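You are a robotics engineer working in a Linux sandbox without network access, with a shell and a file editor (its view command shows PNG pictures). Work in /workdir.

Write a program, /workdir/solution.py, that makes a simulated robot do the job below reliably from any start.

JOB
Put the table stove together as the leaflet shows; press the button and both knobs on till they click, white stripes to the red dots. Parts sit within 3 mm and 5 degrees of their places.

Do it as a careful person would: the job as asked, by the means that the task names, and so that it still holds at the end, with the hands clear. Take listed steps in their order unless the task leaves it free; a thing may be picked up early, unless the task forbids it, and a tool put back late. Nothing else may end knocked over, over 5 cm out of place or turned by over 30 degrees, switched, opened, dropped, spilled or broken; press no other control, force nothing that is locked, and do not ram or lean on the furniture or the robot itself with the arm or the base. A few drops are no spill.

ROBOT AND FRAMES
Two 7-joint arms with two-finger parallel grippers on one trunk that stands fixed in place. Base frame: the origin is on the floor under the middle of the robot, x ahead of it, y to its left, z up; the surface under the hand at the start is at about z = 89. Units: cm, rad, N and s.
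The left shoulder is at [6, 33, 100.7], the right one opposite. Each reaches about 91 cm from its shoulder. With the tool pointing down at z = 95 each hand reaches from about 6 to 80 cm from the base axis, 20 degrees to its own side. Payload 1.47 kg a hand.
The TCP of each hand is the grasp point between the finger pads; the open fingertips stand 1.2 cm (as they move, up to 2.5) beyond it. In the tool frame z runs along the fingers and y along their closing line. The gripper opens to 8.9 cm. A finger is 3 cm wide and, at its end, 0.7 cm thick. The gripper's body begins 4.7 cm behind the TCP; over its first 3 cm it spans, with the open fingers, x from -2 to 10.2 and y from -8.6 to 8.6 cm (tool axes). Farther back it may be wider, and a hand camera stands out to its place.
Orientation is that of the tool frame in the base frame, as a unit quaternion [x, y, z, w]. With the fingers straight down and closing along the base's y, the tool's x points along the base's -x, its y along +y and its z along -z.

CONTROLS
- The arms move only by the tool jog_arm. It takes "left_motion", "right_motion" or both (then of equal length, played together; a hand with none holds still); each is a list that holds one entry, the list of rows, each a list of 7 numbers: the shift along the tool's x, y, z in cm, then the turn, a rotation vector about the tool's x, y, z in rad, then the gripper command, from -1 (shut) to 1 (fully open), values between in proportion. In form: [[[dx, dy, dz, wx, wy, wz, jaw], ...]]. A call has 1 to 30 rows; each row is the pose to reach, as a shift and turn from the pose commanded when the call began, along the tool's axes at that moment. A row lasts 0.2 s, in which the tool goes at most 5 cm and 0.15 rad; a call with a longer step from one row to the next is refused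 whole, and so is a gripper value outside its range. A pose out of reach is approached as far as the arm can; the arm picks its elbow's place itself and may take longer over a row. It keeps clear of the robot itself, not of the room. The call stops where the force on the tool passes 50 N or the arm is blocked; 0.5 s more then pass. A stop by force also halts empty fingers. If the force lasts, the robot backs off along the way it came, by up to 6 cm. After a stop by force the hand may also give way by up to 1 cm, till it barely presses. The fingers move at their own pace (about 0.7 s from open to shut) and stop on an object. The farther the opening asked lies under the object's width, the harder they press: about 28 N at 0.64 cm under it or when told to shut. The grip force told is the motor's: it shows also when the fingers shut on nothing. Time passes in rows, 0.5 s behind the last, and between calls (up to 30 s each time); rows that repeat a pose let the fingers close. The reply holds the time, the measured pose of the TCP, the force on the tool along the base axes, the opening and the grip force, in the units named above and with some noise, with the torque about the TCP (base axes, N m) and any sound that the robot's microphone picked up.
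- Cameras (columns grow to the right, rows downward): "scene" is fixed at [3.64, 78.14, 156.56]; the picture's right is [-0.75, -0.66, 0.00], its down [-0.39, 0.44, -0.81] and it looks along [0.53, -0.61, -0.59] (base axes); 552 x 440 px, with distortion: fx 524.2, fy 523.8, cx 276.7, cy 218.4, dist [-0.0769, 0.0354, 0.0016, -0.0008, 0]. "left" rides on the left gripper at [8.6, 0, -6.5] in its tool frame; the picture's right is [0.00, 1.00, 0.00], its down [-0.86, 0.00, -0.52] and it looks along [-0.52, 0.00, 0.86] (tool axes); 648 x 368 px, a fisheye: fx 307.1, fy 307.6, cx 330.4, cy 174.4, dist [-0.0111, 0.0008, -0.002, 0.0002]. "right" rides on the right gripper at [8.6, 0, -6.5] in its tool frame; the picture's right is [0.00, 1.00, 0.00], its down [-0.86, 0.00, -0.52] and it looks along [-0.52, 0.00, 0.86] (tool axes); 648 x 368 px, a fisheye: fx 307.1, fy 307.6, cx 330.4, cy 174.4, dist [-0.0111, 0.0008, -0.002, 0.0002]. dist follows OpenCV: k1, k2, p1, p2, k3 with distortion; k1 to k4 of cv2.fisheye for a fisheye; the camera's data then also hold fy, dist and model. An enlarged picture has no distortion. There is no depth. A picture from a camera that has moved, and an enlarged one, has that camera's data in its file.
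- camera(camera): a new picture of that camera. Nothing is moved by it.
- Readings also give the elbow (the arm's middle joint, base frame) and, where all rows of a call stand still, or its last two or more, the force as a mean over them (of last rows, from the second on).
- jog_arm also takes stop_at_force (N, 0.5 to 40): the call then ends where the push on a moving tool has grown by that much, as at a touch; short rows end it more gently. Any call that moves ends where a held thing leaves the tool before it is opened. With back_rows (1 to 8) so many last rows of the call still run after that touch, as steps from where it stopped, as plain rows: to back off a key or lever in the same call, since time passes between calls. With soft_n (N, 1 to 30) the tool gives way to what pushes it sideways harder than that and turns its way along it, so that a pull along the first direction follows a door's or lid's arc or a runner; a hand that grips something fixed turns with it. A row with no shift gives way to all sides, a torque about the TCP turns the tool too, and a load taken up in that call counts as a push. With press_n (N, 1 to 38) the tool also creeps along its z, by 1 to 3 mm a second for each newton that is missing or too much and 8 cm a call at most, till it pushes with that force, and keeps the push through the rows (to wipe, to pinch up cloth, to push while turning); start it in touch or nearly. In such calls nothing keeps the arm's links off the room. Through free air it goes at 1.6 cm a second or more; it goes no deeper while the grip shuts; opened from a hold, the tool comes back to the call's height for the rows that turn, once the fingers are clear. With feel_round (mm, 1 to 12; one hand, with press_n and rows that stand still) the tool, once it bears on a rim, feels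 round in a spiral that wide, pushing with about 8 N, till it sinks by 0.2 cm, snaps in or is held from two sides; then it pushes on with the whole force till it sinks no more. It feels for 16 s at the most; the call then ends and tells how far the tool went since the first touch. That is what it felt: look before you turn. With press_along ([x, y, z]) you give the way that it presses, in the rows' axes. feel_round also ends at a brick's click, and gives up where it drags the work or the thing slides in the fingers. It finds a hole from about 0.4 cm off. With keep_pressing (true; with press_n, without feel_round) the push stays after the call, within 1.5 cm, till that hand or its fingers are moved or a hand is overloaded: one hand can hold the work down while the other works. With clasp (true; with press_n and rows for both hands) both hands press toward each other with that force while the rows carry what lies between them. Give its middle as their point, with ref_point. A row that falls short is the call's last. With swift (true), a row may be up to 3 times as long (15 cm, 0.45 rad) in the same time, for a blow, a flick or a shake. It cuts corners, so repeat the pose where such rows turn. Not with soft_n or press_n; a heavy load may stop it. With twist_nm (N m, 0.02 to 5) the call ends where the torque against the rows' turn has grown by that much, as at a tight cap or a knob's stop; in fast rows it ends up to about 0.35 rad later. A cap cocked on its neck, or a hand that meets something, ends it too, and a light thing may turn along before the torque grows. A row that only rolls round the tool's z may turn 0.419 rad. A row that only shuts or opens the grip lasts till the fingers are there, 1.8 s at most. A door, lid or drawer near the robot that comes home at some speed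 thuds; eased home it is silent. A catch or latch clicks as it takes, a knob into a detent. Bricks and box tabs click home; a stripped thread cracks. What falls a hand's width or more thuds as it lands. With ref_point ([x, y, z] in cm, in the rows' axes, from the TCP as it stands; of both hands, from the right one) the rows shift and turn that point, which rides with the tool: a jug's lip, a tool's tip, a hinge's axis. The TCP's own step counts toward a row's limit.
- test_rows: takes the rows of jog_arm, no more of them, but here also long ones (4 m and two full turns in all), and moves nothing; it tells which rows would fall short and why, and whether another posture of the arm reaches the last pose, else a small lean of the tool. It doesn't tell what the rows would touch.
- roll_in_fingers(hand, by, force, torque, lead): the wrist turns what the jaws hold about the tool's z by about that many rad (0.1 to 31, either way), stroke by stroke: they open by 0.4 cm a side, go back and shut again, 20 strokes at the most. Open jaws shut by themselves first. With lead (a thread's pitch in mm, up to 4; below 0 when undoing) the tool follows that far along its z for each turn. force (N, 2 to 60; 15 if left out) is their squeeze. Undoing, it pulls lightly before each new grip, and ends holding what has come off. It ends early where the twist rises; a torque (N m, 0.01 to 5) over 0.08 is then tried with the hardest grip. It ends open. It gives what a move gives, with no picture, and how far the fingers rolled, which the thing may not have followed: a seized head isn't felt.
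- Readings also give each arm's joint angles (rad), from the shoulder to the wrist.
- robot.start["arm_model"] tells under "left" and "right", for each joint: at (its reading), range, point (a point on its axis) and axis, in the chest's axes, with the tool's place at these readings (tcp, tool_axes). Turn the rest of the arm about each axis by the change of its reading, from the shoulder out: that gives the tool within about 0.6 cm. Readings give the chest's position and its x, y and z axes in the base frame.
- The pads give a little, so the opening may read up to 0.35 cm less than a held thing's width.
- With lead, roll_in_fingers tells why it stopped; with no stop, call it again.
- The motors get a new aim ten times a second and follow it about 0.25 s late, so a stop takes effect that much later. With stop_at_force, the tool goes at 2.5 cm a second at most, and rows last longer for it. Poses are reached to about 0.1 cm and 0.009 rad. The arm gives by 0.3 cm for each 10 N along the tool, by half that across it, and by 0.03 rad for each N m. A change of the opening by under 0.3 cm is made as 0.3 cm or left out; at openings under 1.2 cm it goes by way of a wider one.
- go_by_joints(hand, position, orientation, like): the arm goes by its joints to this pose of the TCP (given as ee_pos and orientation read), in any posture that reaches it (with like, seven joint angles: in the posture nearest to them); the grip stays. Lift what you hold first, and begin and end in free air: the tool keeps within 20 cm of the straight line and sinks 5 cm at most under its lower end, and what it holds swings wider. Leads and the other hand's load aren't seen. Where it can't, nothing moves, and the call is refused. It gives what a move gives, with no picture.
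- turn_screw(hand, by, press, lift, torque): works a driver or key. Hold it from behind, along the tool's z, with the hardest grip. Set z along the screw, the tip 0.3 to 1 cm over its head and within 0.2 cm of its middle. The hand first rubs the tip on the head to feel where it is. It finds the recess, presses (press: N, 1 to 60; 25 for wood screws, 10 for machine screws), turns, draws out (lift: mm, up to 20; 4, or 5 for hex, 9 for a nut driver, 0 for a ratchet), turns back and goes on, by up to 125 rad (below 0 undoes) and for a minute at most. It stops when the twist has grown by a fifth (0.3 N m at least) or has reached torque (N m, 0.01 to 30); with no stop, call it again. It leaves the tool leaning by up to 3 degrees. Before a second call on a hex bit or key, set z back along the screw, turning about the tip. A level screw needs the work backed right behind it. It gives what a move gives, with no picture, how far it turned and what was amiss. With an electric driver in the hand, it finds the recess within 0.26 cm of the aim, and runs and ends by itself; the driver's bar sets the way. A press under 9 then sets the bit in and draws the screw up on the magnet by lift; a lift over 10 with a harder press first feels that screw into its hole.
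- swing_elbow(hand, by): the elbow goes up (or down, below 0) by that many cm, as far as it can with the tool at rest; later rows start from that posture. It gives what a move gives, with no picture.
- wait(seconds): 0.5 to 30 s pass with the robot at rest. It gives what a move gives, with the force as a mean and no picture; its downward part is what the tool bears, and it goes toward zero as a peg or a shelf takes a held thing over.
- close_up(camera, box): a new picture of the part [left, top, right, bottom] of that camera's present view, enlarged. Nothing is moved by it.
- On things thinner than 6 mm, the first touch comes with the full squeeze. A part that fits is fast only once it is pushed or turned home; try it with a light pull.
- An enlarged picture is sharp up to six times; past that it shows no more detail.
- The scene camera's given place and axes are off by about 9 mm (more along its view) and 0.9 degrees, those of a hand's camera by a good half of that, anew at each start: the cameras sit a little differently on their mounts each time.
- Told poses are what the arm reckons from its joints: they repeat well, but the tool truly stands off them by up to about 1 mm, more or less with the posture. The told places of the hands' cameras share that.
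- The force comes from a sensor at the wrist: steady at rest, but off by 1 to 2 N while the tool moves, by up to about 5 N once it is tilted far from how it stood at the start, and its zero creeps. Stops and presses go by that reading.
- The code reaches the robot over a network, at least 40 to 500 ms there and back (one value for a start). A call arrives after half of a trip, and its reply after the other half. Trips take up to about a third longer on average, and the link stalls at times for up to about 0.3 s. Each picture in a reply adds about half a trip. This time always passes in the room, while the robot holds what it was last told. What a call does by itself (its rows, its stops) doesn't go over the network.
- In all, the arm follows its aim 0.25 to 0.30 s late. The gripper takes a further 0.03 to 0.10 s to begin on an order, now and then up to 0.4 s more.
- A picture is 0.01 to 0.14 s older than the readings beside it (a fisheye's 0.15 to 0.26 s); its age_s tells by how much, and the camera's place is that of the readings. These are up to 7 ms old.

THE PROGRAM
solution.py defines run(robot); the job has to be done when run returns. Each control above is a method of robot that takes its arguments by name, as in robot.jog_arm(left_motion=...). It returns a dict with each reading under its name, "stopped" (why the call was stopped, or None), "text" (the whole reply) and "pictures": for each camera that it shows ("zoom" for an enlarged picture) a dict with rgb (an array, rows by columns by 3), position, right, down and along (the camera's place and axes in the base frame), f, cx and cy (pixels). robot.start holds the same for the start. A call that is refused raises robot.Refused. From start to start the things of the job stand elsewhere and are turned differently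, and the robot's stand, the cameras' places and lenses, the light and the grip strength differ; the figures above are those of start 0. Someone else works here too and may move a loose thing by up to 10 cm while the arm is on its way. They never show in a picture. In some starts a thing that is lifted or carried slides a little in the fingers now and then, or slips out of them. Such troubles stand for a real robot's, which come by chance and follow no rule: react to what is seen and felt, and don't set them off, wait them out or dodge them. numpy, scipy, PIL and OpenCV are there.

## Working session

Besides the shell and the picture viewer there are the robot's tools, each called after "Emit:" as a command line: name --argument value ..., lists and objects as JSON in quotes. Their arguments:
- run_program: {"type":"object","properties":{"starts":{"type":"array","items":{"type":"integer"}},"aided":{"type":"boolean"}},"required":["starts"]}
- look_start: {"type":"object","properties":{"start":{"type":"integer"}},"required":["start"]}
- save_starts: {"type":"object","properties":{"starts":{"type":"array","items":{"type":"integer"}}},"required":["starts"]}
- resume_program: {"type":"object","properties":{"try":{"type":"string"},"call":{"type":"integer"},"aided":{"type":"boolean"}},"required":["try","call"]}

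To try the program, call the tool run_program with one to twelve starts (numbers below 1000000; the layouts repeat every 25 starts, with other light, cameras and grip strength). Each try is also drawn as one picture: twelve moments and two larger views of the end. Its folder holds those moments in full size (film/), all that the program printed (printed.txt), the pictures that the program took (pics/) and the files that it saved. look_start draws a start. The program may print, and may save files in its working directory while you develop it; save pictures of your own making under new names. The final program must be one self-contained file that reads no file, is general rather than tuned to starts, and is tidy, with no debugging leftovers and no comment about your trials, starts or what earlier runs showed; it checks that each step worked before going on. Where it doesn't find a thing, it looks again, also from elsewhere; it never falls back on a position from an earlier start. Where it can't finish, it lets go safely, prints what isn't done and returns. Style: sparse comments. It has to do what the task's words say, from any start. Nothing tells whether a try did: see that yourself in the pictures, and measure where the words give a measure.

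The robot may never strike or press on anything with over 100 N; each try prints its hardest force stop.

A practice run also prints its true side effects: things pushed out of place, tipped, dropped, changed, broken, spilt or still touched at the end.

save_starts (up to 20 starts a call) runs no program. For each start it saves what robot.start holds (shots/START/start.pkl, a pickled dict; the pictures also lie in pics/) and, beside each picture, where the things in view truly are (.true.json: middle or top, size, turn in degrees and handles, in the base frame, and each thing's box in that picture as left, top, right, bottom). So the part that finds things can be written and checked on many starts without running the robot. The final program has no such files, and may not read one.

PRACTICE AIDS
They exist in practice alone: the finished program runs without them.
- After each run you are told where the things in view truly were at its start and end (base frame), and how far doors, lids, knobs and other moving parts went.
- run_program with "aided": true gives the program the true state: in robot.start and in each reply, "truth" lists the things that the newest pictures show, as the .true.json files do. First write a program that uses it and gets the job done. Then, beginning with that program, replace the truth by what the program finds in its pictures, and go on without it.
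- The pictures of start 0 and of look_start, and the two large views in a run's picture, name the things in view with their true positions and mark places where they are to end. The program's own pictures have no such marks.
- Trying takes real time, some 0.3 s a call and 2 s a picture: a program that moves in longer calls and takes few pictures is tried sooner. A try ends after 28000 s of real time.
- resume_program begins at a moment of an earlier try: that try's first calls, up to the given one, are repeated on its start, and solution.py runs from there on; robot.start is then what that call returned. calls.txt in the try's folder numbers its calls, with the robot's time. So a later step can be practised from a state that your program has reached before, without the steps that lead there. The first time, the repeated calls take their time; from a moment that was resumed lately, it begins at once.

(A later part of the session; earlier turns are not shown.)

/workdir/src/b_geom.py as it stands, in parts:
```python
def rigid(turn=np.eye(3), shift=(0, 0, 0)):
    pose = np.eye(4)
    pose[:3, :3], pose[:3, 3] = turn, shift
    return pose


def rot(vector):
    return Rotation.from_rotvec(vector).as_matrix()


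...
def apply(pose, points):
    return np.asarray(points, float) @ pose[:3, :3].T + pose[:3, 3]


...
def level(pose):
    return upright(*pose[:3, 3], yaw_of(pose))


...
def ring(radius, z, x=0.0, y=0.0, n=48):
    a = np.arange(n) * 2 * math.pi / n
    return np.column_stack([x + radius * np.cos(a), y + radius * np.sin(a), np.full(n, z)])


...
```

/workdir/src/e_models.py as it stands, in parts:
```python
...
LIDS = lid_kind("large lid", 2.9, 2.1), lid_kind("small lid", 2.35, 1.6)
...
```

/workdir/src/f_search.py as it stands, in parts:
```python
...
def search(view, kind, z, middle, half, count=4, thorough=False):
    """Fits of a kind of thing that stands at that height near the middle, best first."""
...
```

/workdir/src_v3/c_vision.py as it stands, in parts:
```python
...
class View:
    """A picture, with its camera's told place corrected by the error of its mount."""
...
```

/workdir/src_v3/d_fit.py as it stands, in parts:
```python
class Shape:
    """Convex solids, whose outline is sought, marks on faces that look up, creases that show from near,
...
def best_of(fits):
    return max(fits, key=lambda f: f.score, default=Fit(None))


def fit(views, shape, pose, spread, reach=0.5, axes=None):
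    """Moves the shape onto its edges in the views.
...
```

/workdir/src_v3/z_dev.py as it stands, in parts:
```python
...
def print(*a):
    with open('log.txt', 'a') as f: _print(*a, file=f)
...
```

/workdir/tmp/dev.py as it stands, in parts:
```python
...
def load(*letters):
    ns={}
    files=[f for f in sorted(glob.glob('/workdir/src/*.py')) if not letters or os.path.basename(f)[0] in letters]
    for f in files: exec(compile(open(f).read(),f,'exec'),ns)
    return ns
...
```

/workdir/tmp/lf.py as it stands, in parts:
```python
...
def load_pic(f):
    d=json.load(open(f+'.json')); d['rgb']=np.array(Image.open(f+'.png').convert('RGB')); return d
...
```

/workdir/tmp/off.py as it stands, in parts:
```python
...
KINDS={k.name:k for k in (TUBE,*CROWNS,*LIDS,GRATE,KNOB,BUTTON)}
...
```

View /workdir/tmp/m.png

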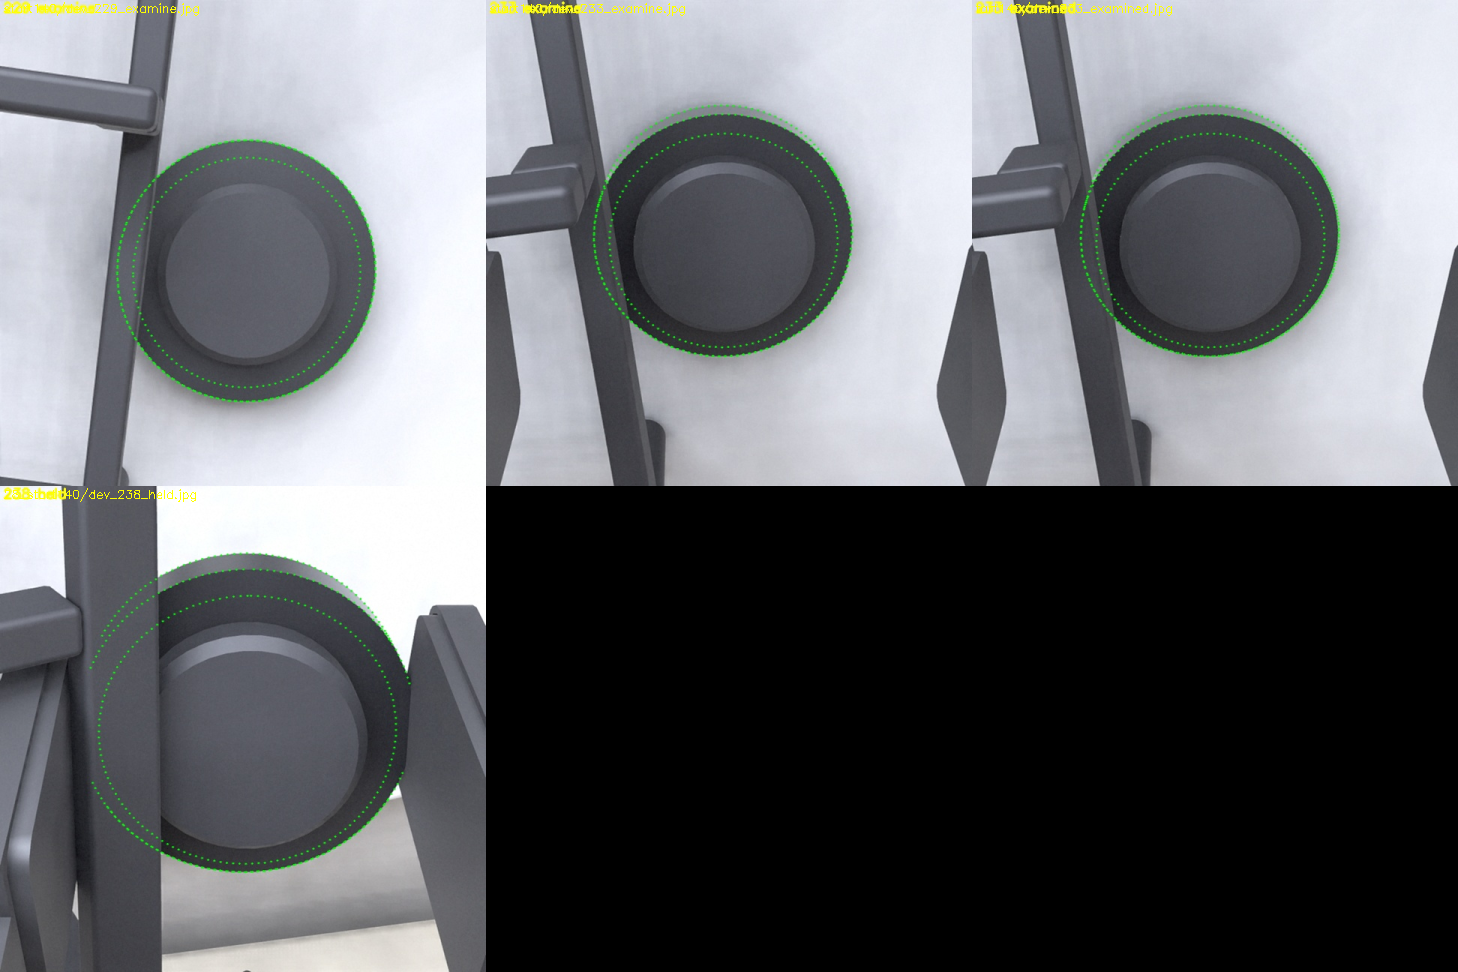

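```bash
cd /workdir/tmp
cat > ev_flip.py <<'E'
from lf import *
from multiprocessing import Pool
FL=rigid(rot([np.pi,0,0]),(0,0,1.5))
def under(kind,r,sp):
    return Shape([apply(FL,s) for s in kind.shape.solids],creases=[ring(r,0.9),ring(sp,1.38),ring(sp-0.12,1.5)])
U={LIDS[0]:under(LIDS[0],2.9,2.1),LIDS[1]:under(LIDS[1],2.35,1.6)}
def lid_views(d):
    import re
    out=[]
    for f in sorted(glob.glob(d+'/pics/*_zoom.json')):
        j=json.load(open(f)); out.append((f[:-5],j))
    L=open(d+'/log.txt').read().split('\n'); kind=None; res=[]
    for l in L:
        if l.startswith('STEP'): kind={'large lid':LIDS[0],'small lid':LIDS[1]}.get(l[5:14])
        m=re.match(r' examined [\d.]+ \[\s*(\S+)\s+(\S+)\s+(\S+).* tilt (\d+)',l)
        if m and kind: res.append((kind.name,np.array(m.groups()[:3],float),int(m.group(4))))
    got=[]
    for name,p,tilt in res:
        kind=KINDS[name]
        for f,j in out:
            o=np.array(j['position']); dist=np.linalg.norm(o-p)
            c=np.column_stack([j['right'],j['down'],j['along']]).T@(p+(0,0,.75)-o); uv=c[:2]/c[2]*j['f']+(j['cx'],j['cy'])
            if 13.5<dist<26 and c[2]>0 and np.abs(uv-324).max()<60 and 3.5<324/j['f']*dist<6.5:
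                v=View(load_pic(f)); b=best_of(search(v,kind,p[2]+(0.4 if tilt>90 else 0),p[:2],(2,2),2,thorough=True))
                if b.score>0.48:
                    u=fit([v],U[kind],level(b.pose),[0.3,0.3,0.5,0,0,0],0.4)
                    got.append((tilt,round(dist),round(b.score,2),round(u.score,2),f.split('runs/')[1]))
    return got
if __name__=='__main__':
    ds=[d for d in sorted(glob.glob('/workdir/runs/02[0-8]_start*')) if os.path.exists(d+'/log.txt')]
    with Pool(2) as p: R=sorted(set(sum(p.map(lid_views,ds),[])))
    up=[r for r in R if r[0]<90]; print(len(up),'upright; worst',sorted(up,key=lambda r:r[2]-r[3])[:6])
    print('flipped',[r for r in R if r[0]>90])
E
time python3 ev_flip.py
```

```text
93 upright; worst [(0, 16, 0.53, 0.44, '020_start84/pics/440_zoom'), (0, 23, 0.89, 0.66, '020_start84/pics/402_zoom'), (0, 17, 0.8, 0.56, '026_start65/pics/223_zoom'), (0, 24, 0.88, 0.64, '020_start85/pics/500_zoom'), (18, 15, 0.84, 0.6, '020_start85/pics/1083_zoom'), (0, 16, 0.83, 0.58, '028_start134/pics/191_zoom')]
flipped [(180, 16, 0.6, 0.68, '028_start140/pics/308_zoom'), (180, 17, 0.55, 0.65, '028_start140/pics/273_zoom'), (180, 20, 0.65, 0.74, '028_start140/pics/304_zoom'), (180, 20, 0.71, 0.8, '028_start140/pics/332_zoom')]
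real	0m27.001s
user	0m43.987s
sys	0m0.419s
```

```bash
cd /workdir && wc -l src/*.py && cat src/a_head.py src/b_geom.py src/c_vision.py src/d_fit.py src/e_models.py
```

```text
   10 src/a_head.py
   99 src/b_geom.py
   60 src/c_vision.py
  132 src/d_fit.py
  117 src/e_models.py
   91 src/f_search.py
  215 src/g_hand.py
  549 src/h_job.py
  112 src/z_dev.py
 1385 total
"""Puts the table stove together: tubes, crowns, lids, grates, knobs, button. Units: cm, rad, N."""
import copy
import math
import re

import cv2
import numpy as np
from scipy.optimize import least_squares
from scipy.spatial import ConvexHull
from scipy.spatial.transform import Rotation


def rigid(turn=np.eye(3), shift=(0, 0, 0)):
    pose = np.eye(4)
    pose[:3, :3], pose[:3, 3] = turn, shift
    return pose


def rot(vector):
    return Rotation.from_rotvec(vector).as_matrix()


def twist(six):
    return rigid(rot(six[3:]), six[:3])


def six_of(pose):
    return np.concatenate([pose[:3, 3], Rotation.from_matrix(pose[:3, :3]).as_rotvec()])


def trued(pose):
    return twist(six_of(pose))


def inv(pose):
    return rigid(pose[:3, :3].T, -pose[:3, 3] @ pose[:3, :3])


def apply(pose, points):
    return np.asarray(points, float) @ pose[:3, :3].T + pose[:3, 3]


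def upright(x, y, z, yaw=0.0):
    return rigid(rot([0, 0, yaw]), (x, y, z))


def turned_about(pose):
    return pose @ upright(0, 0, 0, math.pi)


def shifted(pose, x=0.0, y=0.0, z=0.0):
    return rigid(shift=(x, y, z)) @ pose


def raised_to(pose, z):
    return shifted(pose, z=max(0.0, z - pose[2, 3]))


def yaw_of(pose):
    return math.atan2(pose[1, 0] - pose[0, 1], pose[0, 0] + pose[1, 1])


def tilt_of(pose):
    return math.acos(np.clip(pose[2, 2], -1, 1))


def level(pose):
    return upright(*pose[:3, 3], yaw_of(pose))


def apart(a, b):
    return float(np.hypot(*(a[:2, 3] - b[:2, 3])))


def angle_between(a, b):
    return float(np.linalg.norm(six_of(inv(a) @ b)[3:]))


def wrap(angle):
    return (angle + math.pi) % (2 * math.pi) - math.pi


def ring(radius, z, x=0.0, y=0.0, n=48):
    a = np.arange(n) * 2 * math.pi / n
    return np.column_stack([x + radius * np.cos(a), y + radius * np.sin(a), np.full(n, z)])


def along_loop(loop, step):
    closed = np.vstack([loop, loop[:1]])
    run = np.concatenate([[0], np.cumsum(np.linalg.norm(np.diff(closed, axis=0), axis=1))])
    n = max(8, int(run[-1] / step))
    at = (np.arange(n) + 0.5) * run[-1] / n
    i = np.searchsorted(run, at, side="right") - 1
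    way = (closed[i + 1] - closed[i]) / (run[i + 1] - run[i])[:, None]
    return closed[i] + way * (at - run[i])[:, None], way


def cone_of(solid, eye):
    """A convex solid's rim as seen from the eye, and the planes through both (normals outward)."""
    rays = solid - eye
    mean = (rays / np.linalg.norm(rays, axis=1)[:, None]).mean(0)
    mean /= np.linalg.norm(mean)
    a = np.cross(mean, np.eye(3)[np.argmin(np.abs(mean))])
    a /= np.linalg.norm(a)
    flat = rays @ np.column_stack([a, np.cross(mean, a)]) / np.maximum(rays @ mean, 1e-3)[:, None]
    rim = cv2.convexHull((flat * 1000).astype(np.float32), returnPoints=False).ravel()
    planes = np.cross(rays[rim], np.roll(rays[rim], -1, axis=0))
    planes /= np.maximum(np.linalg.norm(planes, axis=1), 1e-12)[:, None]
    return solid[rim], planes * -np.sign(planes @ mean)[:, None]


# ---------------------------------------------------------------- pictures


class View:
    """A picture, with its camera's told place corrected by the error of its mount."""

    def __init__(self, pic, mount=np.zeros(6)):
        self.rgb = np.ascontiguousarray(pic["rgb"])
        self.told = trued(rigid(np.column_stack([pic["right"], pic["down"], pic["along"]]), pic["position"]))
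        self.pose = self.told @ twist(mount)
        self.eye = self.pose[:3, 3]
        self.focal = np.array([pic["f"], pic.get("fy", pic["f"])], float)
        self.middle = np.array([pic["cx"], pic["cy"]], float) - 0.5
        self.fisheye = pic.get("model") == "fisheye"
        self.dist = np.array(pic.get("dist", np.zeros(4)), float)
        self.size = np.array(self.rgb.shape[1::-1])
        self.smooth = cv2.GaussianBlur(self.rgb.astype(np.float32), (0, 0), 0.8 if self.fisheye else 1.2)
        self.covers = []

    def covered(self, solids):
        """The same view, knowing of more convex solids that hide what lies behind them."""
        view = copy.copy(self)
        view.covers = list(self.covers)
        for solid in solids:
            faces = ConvexHull(solid).equations
            view.covers.append((cone_of(solid, self.eye)[1], faces[faces[:, :3] @ self.eye + faces[:, 3] > 0]))
        return view

    def hides(self, points, black=False):
        """Which points lie behind a cover; black ones are lost in front of one as well."""
        hidden = np.zeros(len(points), bool)
        for cone, faces in self.covers:
            in_front = np.any(points @ faces[:, :3].T + faces[:, 3] > 0, axis=1)
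            hidden |= (((points - self.eye) @ cone.T).max(axis=1) < 0.15) & (black | ~in_front)
        return hidden

    def scale_at(self, point):
        return self.focal[0] / np.linalg.norm(self.eye - point)

    def project(self, points, pose=None):
        c = apply(inv(self.pose if pose is None else pose), np.atleast_2d(points))
        if self.fisheye:
            r = np.maximum(np.hypot(c[:, 0], c[:, 1]), 1e-9)
            a = np.arctan2(r, c[:, 2])
            flat = c[:, :2] * (a * np.polyval([*self.dist[3::-1], 1], a * a) / r)[:, None]
        else:
            flat = c[:, :2] / np.maximum(c[:, 2:], 1e-3)
        return flat * self.focal + self.middle

    def shows(self, uv):
        ok = np.all((uv >= 2) & (uv <= self.size - 3), axis=1)
        if self.fisheye:
            ok &= np.hypot(*(uv - self.middle).T) < 1.03 * self.focal[0]
        return ok

    def sample(self, uv):
        uv = uv.astype(np.float32)
        return cv2.remap(self.smooth, uv[..., 0], uv[..., 1], cv2.INTER_LINEAR, borderMode=cv2.BORDER_REPLICATE)


class Shape:
    """Convex solids, whose outline is sought, marks on faces that look up, creases that show from near,
    and a bore, whose far end shows through its near one."""

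    def __init__(self, solids, marks=(), creases=(), bore=(), tone="black"):
        self.solids, self.marks, self.creases = list(solids), list(marks), list(creases)
        self.bore, self.tone = bore, tone
        self.points = np.vstack(self.solids + [m for m, _ in self.marks])
        self.middle = (self.points.min(0) + self.points.max(0)) / 2
        self.radius = np.linalg.norm(self.points - self.middle, axis=1).max()

    def placed(self, pose):
        return [apply(pose, s) for s in self.solids]


def outline(view, shape, pose):
    """The shape's edges that the view should show (points in the shape's axes, outward normals in the
    picture, tones), and what share of all its edges they are."""
    eye, scale = apply(inv(pose), view.eye), view.scale_at(apply(pose, shape.middle))
    cones = [cone_of(s, eye) for s in shape.solids]
    loops = [(rim, shape.tone, cones[:k] + cones[k + 1:]) for k, (rim, _) in enumerate(cones)]
    marks = shape.marks + [(crease, "any") for crease in shape.creases if scale > 35]
    loops += [(mark, tone, ()) for mark, tone in marks if eye[2] > mark[0, 2]]
    if shape.bore:
        near, far = sorted(shape.bore, key=lambda end: np.linalg.norm(end.mean(0) - eye))
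        loops.append((far, "any", ()))
    points, ways, centres, tones = [], [], [], []
    for loop, tone, rest in loops:
        p, way = along_loop(loop, max(4 / scale, shape.radius / 150))
        keep = np.ones(len(p), bool)
        if shape.bore and loop is far:
            keep = ((p - eye) @ cone_of(near, eye)[1].T).max(axis=1) < -0.1
        for _, planes in rest:
            keep &= ((p - eye) @ planes.T).max(axis=1) > 0.02
        points.append(p[keep])
        ways.append(way[keep])
        centres.append(np.tile(loop.mean(0), (keep.sum(), 1)))
        tones += [tone] * keep.sum()
    points, ways, centres, tones = np.vstack(points), np.vstack(ways), np.vstack(centres), np.array(tones)
    uv = view.project(apply(pose, points))
    t = view.project(apply(pose, points + 0.01 * ways)) - uv
    normals = np.column_stack([t[:, 1], -t[:, 0]]) / np.maximum(np.hypot(*t.T), 1e-9)[:, None]
    normals *= np.sign(np.sum(normals * (uv - view.project(apply(pose, centres))), axis=1))[:, None]
    keep = view.shows(uv) & ~view.hides(apply(pose, points), tones == "black")
    return points[keep], normals[keep], tones[keep], keep.mean()


def tone_of(rgb, tone):
    """A measure that rises from a thing of that tone to its surroundings."""
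    r, g, b = rgb[..., 0], rgb[..., 1], rgb[..., 2]
    if tone == "brass":
        return 1.5 * b - 0.9 * r - 0.6 * g
    if tone == "red":
        return g + 0.5 * b - 1.5 * r
    return (r + g + b) * (-1 / 3 if tone == "white" else 1 / 3)


def find_edges(view, uv, normals, tones, reach):
    """The likeliest edge across each point, within reach: its offset in pixels and its clearness."""
    rgb = view.sample(uv[:, None, :] + normals[:, None, :] * np.arange(-reach - 2, reach + 3)[None, :, None])
    slope = np.zeros((len(uv), 2 * reach + 3))
    for tone in set(tones):
        measure = tone_of(rgb[tones == tone], tone)
        rise = measure[:, 2:] - measure[:, :-2]
        slope[tones == tone] = np.abs(rise) if tone == "any" else rise
    slope /= rgb.mean(axis=(1, 2))[:, None] + 15
    inner = slope[:, 1:-1]
    peaks = np.where((inner >= slope[:, :-2]) & (inner > slope[:, 2:]), np.maximum(inner, 0), 0)
    offsets = np.arange(-reach, reach + 1)
    best = np.argmax(np.sqrt(np.minimum(peaks, 0.4)) * np.exp(-0.5 * (offsets / reach) ** 2), axis=1)
    rows = np.arange(len(uv))
    a, b, c = slope[rows, best], slope[rows, best + 1], slope[rows, best + 2]
    fine = np.clip(0.5 * (a - c) / np.minimum(a - 2 * b + c, -1e-9), -0.5, 0.5)
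    return offsets[best] + fine, np.clip((peaks[rows, best] - 0.025) / 0.06, 0, 1)


class Fit:
    """score: the share of the edges in view that were found in place; shown: the share in view."""

    def __init__(self, pose, score=0.0, shown=0.0, cov=None):
        self.pose, self.score, self.shown, self.cov = pose, score, shown, cov


def best_of(fits):
    return max(fits, key=lambda f: f.score, default=Fit(None))


def fit(views, shape, pose, spread, reach=0.5, axes=None):
    """Moves the shape onto its edges in the views.

    spread: how far it may be off along and about the axes (its own if none are given); 0 holds it.
    """
    axes = pose if axes is None else axes
    local, spread, six = inv(axes) @ pose, np.array(spread, float), np.zeros(6)
    free = np.flatnonzero(spread)
    slack = 0.01 if len(views) == 1 else 0.035

    def place(x):
        return axes @ twist(x) @ local

    def gaps(x):
        return np.concatenate([np.sum(view.project(apply(place(x), points)) * normals, 1) - target
                               for view, points, normals, target in edges])

    for share in (1.0, 0.6, 0.35, 0.2, 0.1, 0.0):
        now, edges, weight, width, shown = place(six), [], [], [], 0.0
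        for view in views:
            points, normals, tones, part = outline(view, shape, now)
            shown = max(shown, part)
            if len(points):
                scale = view.scale_at(apply(now, shape.middle))
                px = int(np.clip(max(share * reach, 2 * slack) * scale, 3, 60))
                uv = view.project(apply(now, points))
                offset, clear = find_edges(view, uv, normals, tones, px)
                edges.append((view, points, normals, np.sum(uv * normals, 1) + offset))
                weight += list(clear)
                width += [max(0.7, 0.2 * px, slack * scale)] * len(uv)
        if len(weight) < 12:
            return Fit(pose)
        weight, width, gap = np.array(weight), np.array(width), gaps(six)
        jac = np.column_stack([(gaps(six + 1e-4 * np.eye(6)[k]) - gap) / 1e-4 for k in free])
        move, prior = np.zeros(len(free)), 1 / spread[free] ** 2
        for k in range(8):
            r = (gap + jac @ move) / (width * (3.0 if k < 2 and share > 0.3 else 1.0))
            w = weight / (1 + r * r) ** (1 if k < 4 else 2) / (3 * width) ** 2
            info = jac.T @ (jac * w[:, None]) + np.diag(prior)
            move = -np.linalg.solve(info, jac.T @ (w * gap) + prior * six[free])
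        six[free] += move
    score = np.mean(np.minimum(2 * weight, 1) * (np.abs(gap + jac @ move) < 2.1 * width))
    return Fit(trued(place(six)), float(score), shown, np.linalg.inv(info))

# ---------------------------------------------------------------- the things

TABLE_Z = 89.0
TRAY_Z, STOVE_Z = TABLE_Z + 0.4, TABLE_Z + 6.0


def lathe(*profile, x=0.0, y=0.0, n=48):
    return np.vstack([ring(r, z, x, y, n) for r, z in profile])


def block(xs, ys, zs, bevel=0.0):
    corners = []
    for cut in (np.ones((3, 3)) - np.eye(3)) * bevel if bevel else [np.zeros(3)]:
        ends = [(lo + c, hi - c) for (lo, hi), c in zip((xs, ys, zs), cut)]
        corners += [(x, y, z) for x in ends[0] for y in ends[1] for z in ends[2]]
    return np.array(corners, float)


def circle_edge(radius, z, x=0.0, y=0.0, n=32):
    return ring(radius, z, x, y, n), ring(1, 0, n=n)[:, :2]


def joined(edges):
    return np.vstack([p for p, _ in edges]), np.vstack([n for _, n in edges])


def top_rims(solids):
    rims = []
    for solid in solids:
        hull = cv2.convexHull(solid[:, :2].astype(np.float32))[:, 0].astype(float)
        rims.append(along_loop(np.column_stack([hull, np.full(len(hull), solid[:, 2].max())]), 0.5)[0])
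    return np.vstack(rims)


class Kind:
    """A sort of part, with its origin under its middle.

    sign: a level pattern of edges that it is sought by; width, tip, offset: the grip's width, the
    fingertips' height and their distance from its middle; period: the turn after which it looks
    the same (0 if round); lean: how far the hand may lean on it; push: what force the grip passes on.
    """

    def __init__(self, name, shape, sign, width, tip, offset=0.0, period=0.0, lean=0.45, push=15):
        self.name, self.shape, self.sign, self.push = name, shape, sign, push
        self.width, self.tip, self.offset, self.period, self.lean = width, tip, offset, period, lean
        self.height = shape.points[:, 2].max()
        self.radius = np.hypot(*shape.points[:, :2].T).max()
        self.rims = top_rims(shape.solids)

    def turns(self):
        """The turns about its axis that leave it as it is."""
        return [upright(0, 0, 0, a) for a in np.arange(0, 6.28, self.period or math.pi / 12)]


def tube_kind():
    solids = [lathe((1.2, 1.2), (1.2, 2.16), (1.16, 2.2)), lathe((0.745, 0), (0.825, 0.08), (0.825, 1.2))]
    return Kind("tube", Shape(solids, creases=[ring(0.75, 2.2)], tone="brass"), circle_edge(1.3, 1.5), 2.4, 1.3)


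def crown_kind(name, r, bore):
    marks = [(ring(bore + 0.125, 3.0), "any"), (ring(bore, 2.9), "any")]
    shape = Shape([lathe((r, 0), (r, 2.95), (r - 0.05, 3.0))], marks, [ring(r - 0.03, 2.98)],
                  (ring(bore, 2.9), ring(bore, 0.05)), "any")
    return Kind(name, shape, joined([circle_edge(r, 3.0), circle_edge(bore + 0.06, 3.0)]), 2 * r, 1.0)


def lid_kind(name, r, spigot):
    solids = [lathe((r, 0.6), (r, 1.3), (r - 0.3, 1.5)), lathe((spigot - 0.12, 0), (spigot, 0.12), (spigot, 0.6))]
    return Kind(name, Shape(solids, creases=[ring(r - 0.3, 1.5), ring(r, 1.3)]), circle_edge(r + 0.1, 1.0), 2 * r, 0.3)


def grate_kind():
    side = [lathe((0.29, 0), (0.39, 0.1), (0.39, 2.92), (0.31, 3.0), x=6.79, y=6.79, n=16),
            block((6.5, 7.08), (-6.79, 6.79), (1.95, 2.93), 0.06),
            block((2.62, 7.06), (-0.29, 0.29), (4.25, 5.2), 0.06),
            block((6.1, 7.06), (-0.29, 0.29), (2.85, 4.35), 0.06)]
    bar = [(np.array([(6.8 + 0.45 * s, y, 2.45) for y in (-5.5, -4.2, -2.9, -1.6, 1.6, 2.9, 4.2, 5.5)]),
            np.tile([s, 0.0], (8, 1))) for s in (1, -1)]
    turns = [upright(0, 0, 0, k * math.pi / 2) for k in range(4)]
    sign = joined([(apply(t, p), n @ t[:2, :2].T) for t in turns for p, n in bar])
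    shape = Shape([apply(t, s) for t in turns for s in side])
    return Kind("grate", shape, sign, 0.58, 3.6, offset=4.8, period=math.pi / 2, lean=0.65)


def knob_kind():
    solids = [lathe((1.7, 0), (1.7, 1.0), (1.6, 1.1)), block((-1.58, 1.58), (-0.58, 0.58), (0.9, 2.4), 0.12)]
    stripe = np.array([(0.2, -0.14, 2.41), (1.4, -0.14, 2.41), (1.4, 0.14, 2.41), (0.2, 0.14, 2.41)])
    return Kind("knob", Shape(solids, [(stripe, "white")]), circle_edge(1.85, 0.9), 1.18, 1.2,
                period=2 * math.pi, lean=0.65, push=38)


def button_kind():
    shape = Shape([lathe((0.9, 0), (0.9, 1.3), (0.7, 1.5))], creases=[ring(0.7, 1.5), ring(0.9, 1.3)], tone="red")
    return Kind("button", shape, circle_edge(1.0, 0.7), 1.8, 0.25, lean=0.65)


CROWNS = crown_kind("large crown", 2.8, 2.15), crown_kind("small crown", 2.25, 1.65)
LIDS = lid_kind("large lid", 2.9, 2.1), lid_kind("small lid", 2.35, 1.6)
TUBE, GRATE, KNOB, BUTTON = tube_kind(), grate_kind(), knob_kind(), button_kind()

# The stove's axes: origin on its top between the burners, x to its back, y to its left.
BURNER_YS, SHAFT_YS, BUTTON_Y, CONTROLS_X = (9.8, -9.8), (5.4, -5.4), 14.0, -12.4
SOCKETS = [(a * 6.8, y + b * 6.8) for y in BURNER_YS for a in (1, -1) for b in (1, -1)]
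STOVE_BODY = block((-16.0, 9.0), (-19.5, 19.5), (-6.0, 0.0))
RED_DOTS = [(ring(0.44, 0.02, -10.0, y, 24), "red") for y in SHAFT_YS]
STOVE = Kind(
    "stove",
    Shape([lathe((0.9, 0), (0.9, 0.55), (0.85, 0.6), x=x, y=y, n=24) for x, y in SOCKETS]
          + [lathe((0.3, 0), (0.3, 0.7), (0.2, 0.8), x=CONTROLS_X, y=BUTTON_Y, n=16)],
          [(ring(5.985, 0.02, 0, y, 96), "black") for y in BURNER_YS] + RED_DOTS),
    joined([circle_edge(6.0, 0, 0, y) for y in BURNER_YS] + [circle_edge(1.0, 0, x, y, 4) for x, y in SOCKETS]),
    0, 0, period=2 * math.pi)
# What tells the stove's front from its back: the burners' unlike bosses, and the red dots.
STOVE_FACING = Shape([lathe((r, 0), (r, 1.1), (r - 0.1, 1.2), y=y) for r, y in zip((2.1, 1.6), BURNER_YS)],
                     RED_DOTS, tone="white")
```

```bash
cd /workdir && cat src/f_search.py src/g_hand.py
```

```text
# ---------------------------------------------------------------- searching


def sign_peaks(view, kind, z, middle, half, count):
    """The likeliest poses of a kind of thing that stands on that level near the middle."""
    points, normals = kind.sign
    blur = np.clip(0.03 * kind.radius + 0.12, 0.15, 0.45)
    cell = 0.75 * blur
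    rim = int(np.hypot(*points[:, :2].T).max() / cell) + 2
    xs, ys = (middle[k] + cell * np.arange(-int(half[k] / cell) - rim, int(half[k] / cell) + rim + 1) for k in (0, 1))
    grid = np.stack(np.broadcast_arrays(xs[:, None], ys[None, :], z + points[0, 2]), -1).reshape(-1, 3)
    uv = view.project(grid)
    seen = view.shows(uv) & ~view.hides(grid)
    rgb = cv2.GaussianBlur(view.sample(uv.reshape(len(xs), len(ys), 2)), (0, 0), blur / cell)
    tone = tone_of(rgb, kind.shape.tone)
    gx, gy = (g / (cv2.blur(rgb.mean(2), (7, 7)) + 15) for g in np.gradient(tone))
    weight = seen.reshape(tone.shape) / np.sqrt(gx * gx + gy * gy + (0.02 if kind.shape.tone == "any" else 0.06) ** 2)
    gx, gy = (gx * weight).astype(np.float32), (gy * weight).astype(np.float32)
    nx, ny = len(xs) - 2 * rim, len(ys) - 2 * rim
    best, best_yaw = np.full((nx, ny), -1.0), np.zeros((nx, ny))
    period = {KNOB: 0, STOVE: math.pi}.get(kind, kind.period)
    for yaw in np.arange(0, period, 2 * blur / kind.radius) if period else [0.0]:
        turn = rot([0, 0, yaw])[:2, :2]
        total = np.zeros((nx, ny), np.float32)
        for (i, j), (a, b) in zip(np.rint(points[:, :2] @ turn.T / cell).astype(int) + rim, normals @ turn.T):
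            along = float(a) * gx[i:i + nx, j:j + ny] + float(b) * gy[i:i + nx, j:j + ny]
            total += along * along if kind.shape.tone == "any" else along
        best_yaw[total > best] = yaw
        best = np.maximum(best, total)
    peaks = []
    for _ in range(count):
        i, j = np.unravel_index(np.argmax(best), best.shape)
        if best[i, j] < 0.25 * len(points):
            break
        peaks.append(upright(xs[i + rim], ys[j + rim], z, best_yaw[i, j]))
        cv2.circle(best, (int(j), int(i)), int(max(1.5, 0.3 * kind.radius) / cell), -1.0, -1)
    return peaks


def stripe_yaw(view, pose):
    yaws = np.arange(72) * math.pi / 36
    spots = [[apply(pose, (r * math.cos(a), r * math.sin(a), 2.4)) for r in (0.5, 0.8, 1.1)] for a in yaws]
    light = view.sample(view.project(np.reshape(spots, (-1, 3))).reshape(72, 3, 2)).mean(axis=(1, 2))
    return yaws[np.argmax(light - 0.5 * (np.roll(light, 7) + np.roll(light, -7)))]


def stove_facing(view, pose):
    return max(pose, turned_about(pose), key=lambda p: fit([view], STOVE_FACING, p, [0.05] * 3 + [0] * 3, 0.1).score)


def solid_share(view, kind, pose):
    """How much of a black thing's top is black; other kinds pass."""
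    if kind not in LIDS and kind is not KNOB:
        return 1.0
    top = np.vstack([ring(s * kind.radius, 1.2, n=16) for s in (0.3, 0.6, 0.8)])
    around = ring(kind.radius + 1.3, 0.5, n=24)
    inside, outside = (view.sample(view.project(apply(pose, p))[None]).mean(2)[0] for p in (top, around))
    return float(np.mean(inside < 0.75 * np.percentile(outside, 70)))


def fit_standing(view, kind, pose, reach, tilt=0.0):
    spread = [0.6, 0.6, 0.2, 0, 0, 0.1 * bool(kind.period)]
    if tilt or kind in (GRATE, STOVE):
        spread[2:5] = 0.4, tilt or 0.02, tilt or 0.02
    found = fit([view], kind.shape, pose, spread, reach)
    found.score *= min(1.0, found.shown / (0.3 if kind is STOVE else 0.6))
    found.score *= min(1.0, solid_share(view, kind, found.pose) / 0.8)
    return found


def search(view, kind, z, middle, half, count=4, thorough=False):
    """Fits of a kind of thing that stands at that height near the middle, best first."""
    fits = []
    for pose in sign_peaks(view, kind, z, middle, half, count):
        if kind is KNOB:
            pose = pose @ upright(0, 0, 0, stripe_yaw(view, pose))
        if kind is STOVE:
            pose = stove_facing(view, fit_standing(view, kind, pose, 0.6).pose)
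        found = fit_standing(view, kind, pose, 0.6)
        for step in (0.55, 0.22) if thorough else ():
            if found.score < 0.7:
                starts = [shifted(found.pose, x, y, z - found.pose[2, 3]) for x, y, _ in ring(step, 0, n=6)]
                found = best_of([found] + [fit_standing(view, kind, start, 0.6 * step) for start in starts])
        if thorough and found.score < 0.55:
            starts = [found.pose @ twist([0, 0, 0.2, *lean]) for lean in ring(0.18, 0, n=6)]
            leaning = best_of(fit_standing(view, kind, start, 0.5, tilt=0.15) for start in starts)
            if leaning.score > 0.65:
                found = leaning
        fits.append(found)
    return sorted(fits, key=lambda f: -f.score)


# ---------------------------------------------------------------- the hands

DOWN = np.diag([-1.0, 1.0, -1.0])
FULL_OPENING, REACH, WRIST_RANGE = 8.88, 63.3, 2.2


class Trouble(Exception):
    pass


def tool_pose(position, yaw, pitch=0.0):
    """Fingers down; at yaw 0 the camera is on the robot's side, and pitch raises it."""
    return rigid(rot([0, 0, yaw]) @ DOWN @ rot([0, pitch, 0]), position)


def lean_of(up):
    """The level rotation vector that tips the vertical into that direction."""
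    axis = np.cross([0, 0, 1.0], up)
    return axis * math.atan2(np.linalg.norm(axis), up[2]) / max(np.linalg.norm(axis), 1e-9)


def fingertip(opening):
    return float(np.interp(opening, [0, 1.8, 3.1, 4.5, 5.3, 6.7, 8.9], [2.44, 2.5, 2.5, 2.37, 2.23, 1.96, 1.23]))


def gripper_gaps(pose, opening, points):
    """The distance from each point to the gripper."""
    x, y, z = apply(inv(pose), points).T
    tip, half, p = fingertip(opening), opening / 2, np.column_stack([x, np.abs(y), z])
    boxes = [((-1.5, half, -9), (1.5, half + 1.0, tip)), ((-1.6, half, -9), (1.6, half + 1.8, tip - 1.5)),
             ((-1.8, half, -9), (1.8, half + 2.8, tip - 3.2)), ((-2.2, 0, -30), (2.2, half + 4.4, tip - 5.3)),
             ((0, 0, -30), (10.3, 2.2, -4.6)), ((-9, 0, -30), (9, 5, -7.5))]
    return np.min([np.linalg.norm(p - np.clip(p, low, high), axis=1) for low, high in boxes], axis=0)


class Hand:
    def __init__(self, robot, name):
        self.robot, self.name, self.side = robot, name, 1 if name == "left" else -1
        self.state, self.jaw, self.mount = robot.start, 1.0, np.zeros(6)
        self.shoulder = np.add(self.state["chest position"], self.state["arm_model"][name]["point"][0])
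        self.camera, self.aim, self.clicked = np.eye(4), self.pose, False
        self.lens = self.view_of(self.state["pictures"][name])

    def call(self, control, **arguments):
        try:
            return getattr(self.robot, control)(**arguments)
        except self.robot.Refused as refusal:
            raise Trouble(f"{control} was refused: {refusal}") from refusal

    def reading(self, key):
        return np.array(self.state[f"{self.name}_{key}"], float)

    @property
    def pose(self):
        return rigid(Rotation.from_quat(self.reading("orientation")).as_matrix(), self.reading("ee_pos"))

    @property
    def opening(self):
        return float(self.reading("gripper_width"))

    def holds(self, kind):
        return self.jaw == -1 and -0.5 < self.opening - kind.width < 0.25

    def bearing(self, position):
        return math.atan2(position[1] - self.shoulder[1], position[0] - self.shoulder[0])

    def angles(self, pose, near=0.0):
        """The wrist's turn (0 with the camera away from the shoulder) and the tool's lean."""
        lean = lean_of(-pose[:3, 2])
        yaw = yaw_of(rot(-lean) @ pose[:3, :3] @ DOWN)
        return near + wrap(yaw - self.bearing(pose[:3, 3]) - math.pi - near), lean

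    def wrist(self, pose):
        z = pose[:3, 2]
        away = pose[:3, 3] - self.shoulder
        across = away - z * (away @ z)
        return away - 24.68 * z - 7.63 * across / np.linalg.norm(across)

    def stretch(self, pose):
        return np.linalg.norm(self.wrist(pose))

    def reaches(self, pose):
        return 28 < self.stretch(pose) < REACH and abs(self.angles(pose)[0]) < WRIST_RANGE

    def within_reach(self, pose):
        while self.stretch(pose) > REACH and np.hypot(*(pose[:2, 3] - self.shoulder[:2])) > 30:
            a = self.bearing(pose[:3, 3])
            pose = shifted(pose, -0.5 * math.cos(a), -0.5 * math.sin(a))
        return pose

    def above(self, spot, height, turn=0.0, pitch=0.0, back=0.0):
        """A pose from which the camera sees the spot well."""
        pose = tool_pose(spot, self.bearing(spot) + math.pi + turn, pitch)
        return self.within_reach(pose @ rigid(shift=(back, 0, -height)))

    def jog(self, rows, **options):
        rows = [[float(v) for v in row] + [self.jaw] for row in rows]
        self.state = self.call("jog_arm", **{f"{self.name}_motion": [rows]}, **options)
        self.clicked |= bool(re.search(r"heard.*(snap|click)", self.state["text"]))

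    def go(self, goal, step=4.0, elbow_up=False, **options):
        """Moves in a straight line; tells whether it got there."""
        start = self.aim
        turn, lean = self.angles(start, self.side * self.reading("joint angles")[6])
        turn_to, lean_to = self.angles(goal)
        yaw, yaw_to = turn + self.bearing(start[:3, 3]) + math.pi, turn_to + self.bearing(goal[:3, 3]) + math.pi
        way = goal[:3, 3] - start[:3, 3]
        swing = math.hypot(yaw_to - yaw, np.linalg.norm(lean_to - lean))
        n = int(max(np.linalg.norm(way) / step, swing / 0.125)) + 1
        shares = np.arange(1, n + 1) / n
        if n > 2 and step > 1:
            shares = np.concatenate([[0.35 / n], shares[:-1], [1 - 0.35 / n, 1.0]])
        poses = [rigid(rot(lean + s * (lean_to - lean)) @ rot([0, 0, yaw + s * (yaw_to - yaw)]) @ DOWN,
                       start[:3, 3] + s * way) for s in shares] + [goal]
        rows = 9 if elbow_up and swing > 1.2 else 30
        for first in range(0, len(poses), rows):
            part = poses[first:first + rows]
            self.jog([six_of(inv(self.aim) @ p) for p in part], **options)
            off = six_of(inv(part[-1]) @ self.pose)
            if self.state["stopped"] or np.linalg.norm(off[:3]) > 0.8 or np.linalg.norm(off[3:]) > 0.06:
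                self.aim = self.pose
                return False
            # The pose that the arm holds as commanded isn't told, so it is reckoned along.
            self.aim = part[-1] @ twist(off * (0 if options else 0.35))
            if elbow_up:
                self.raise_elbow()
        return True

    def settle(self, goal):
        for _ in range(2):
            if apart(self.pose, goal) > 0.07:
                self.aim = self.aim @ twist(0.7 * six_of(inv(self.aim) @ self.pose))
                self.go(goal)

    def elbow_sag(self):
        """How far the elbow stands below the highest place that it could swing to."""
        tool, elbow = self.pose, self.reading("elbow") - self.shoulder
        line = self.wrist(tool) / self.stretch(tool)
        across = elbow - line * (elbow @ line)
        return np.linalg.norm(across) * math.sqrt(1 - line[2] ** 2) - across[2]

    def raise_elbow(self):
        sag = self.elbow_sag()
        if sag > 0.5:
            self.state = self.call("swing_elbow", hand=self.name, by=float(sag + 1))
            self.aim = self.pose

    def press(self, force, rows=8, **options):
        """Pushes straight down with that force."""
        self.jog([np.zeros(6)] * rows, press_n=force, press_along=(-self.aim[2, :3]).tolist(), **options)
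        self.aim = self.pose

    def press_till_click(self, most):
        for force in (15, 28, 38):
            self.press(force)
            if self.clicked or force >= most:
                break
        self.press(1)

    def press_on(self, most):
        """Presses the held part home; tells whether it then stays down under a light pull."""
        self.press_till_click(most)
        low = self.pose[2, 3]
        self.go(shifted(self.aim, z=0.8), 0.08, stop_at_force=5)
        fast = self.pose[2, 3] < low + 0.2
        note("pull", round(self.pose[2, 3] - low, 2), self.reading("contact_force"))
        self.press(2)
        return fast

    def travel(self, goal, height, step=4.0):
        """Goes to the goal, crossing at that height or more unless it is right above or below."""
        legs = [goal]
        if apart(self.aim, goal) > 1.0 or angle_between(self.aim, goal) > 0.2:
            legs = [self.within_reach(raised_to(pose, height)) for pose in (self.aim, goal)] + legs
        for leg in legs:
            if np.any(np.abs(six_of(inv(self.aim) @ leg)) > [0.1] * 3 + [0.01] * 3):
                loaded, sinks = self.jaw == -1, leg[2, 3] < self.aim[2, 3] - 0.3 and leg is goal
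                guard = {"stop_at_force": 10} if loaded and sinks else {}
                if not self.go(leg, step, elbow_up=not loaded and leg[2, 3] > height - 0.5, **guard):
                    return False
        return True

    def set_opening(self, opening):
        jaw = float(np.clip(2 * opening / FULL_OPENING - 1, -1, 1))
        if jaw != self.jaw:
            self.jaw = jaw
            self.jog([np.zeros(6)] * 2)

    def solids(self):
        """The fingers and the gripper's body, which hide what lies behind them."""
        tip, half = fingertip(self.opening) + 0.15, self.opening / 2
        section = (half - 0.1, tip), (half + 1.2, tip), (half - 0.1, -4.0), (half + 3.4, -4.0)
        fingers = [[(x, s * y, z) for x in (-1.7, 1.7) for y, z in section] for s in (1, -1)]
        return [apply(self.pose, solid) for solid in fingers + [block((-2, 4.5), (-5, 5), (-5.5, -4.7))]]

    @property
    def eye(self):
        return self.pose @ self.camera @ twist(self.mount)

    def view_of(self, pic):
        view = View(pic, self.mount)
        self.camera = inv(self.pose) @ view.told
        return view.covered(self.solids())

    def look(self):
        return self.view_of(self.call("camera", camera=self.name)["pictures"][self.name])

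    def zoom(self, spot, radius):
        half = self.lens.focal[0] * math.atan2(radius, np.linalg.norm(spot - self.eye[:3, 3]))
        half = int(np.clip(half, 54, self.lens.size[1] / 2))
        u, v = np.clip(self.lens.project(spot, self.eye)[0], half, self.lens.size - half).astype(int).tolist()
        reply = self.call("close_up", camera=self.name, box=[u - half, v - half, u + half, v + half])
        return self.view_of(reply["pictures"]["zoom"])
```

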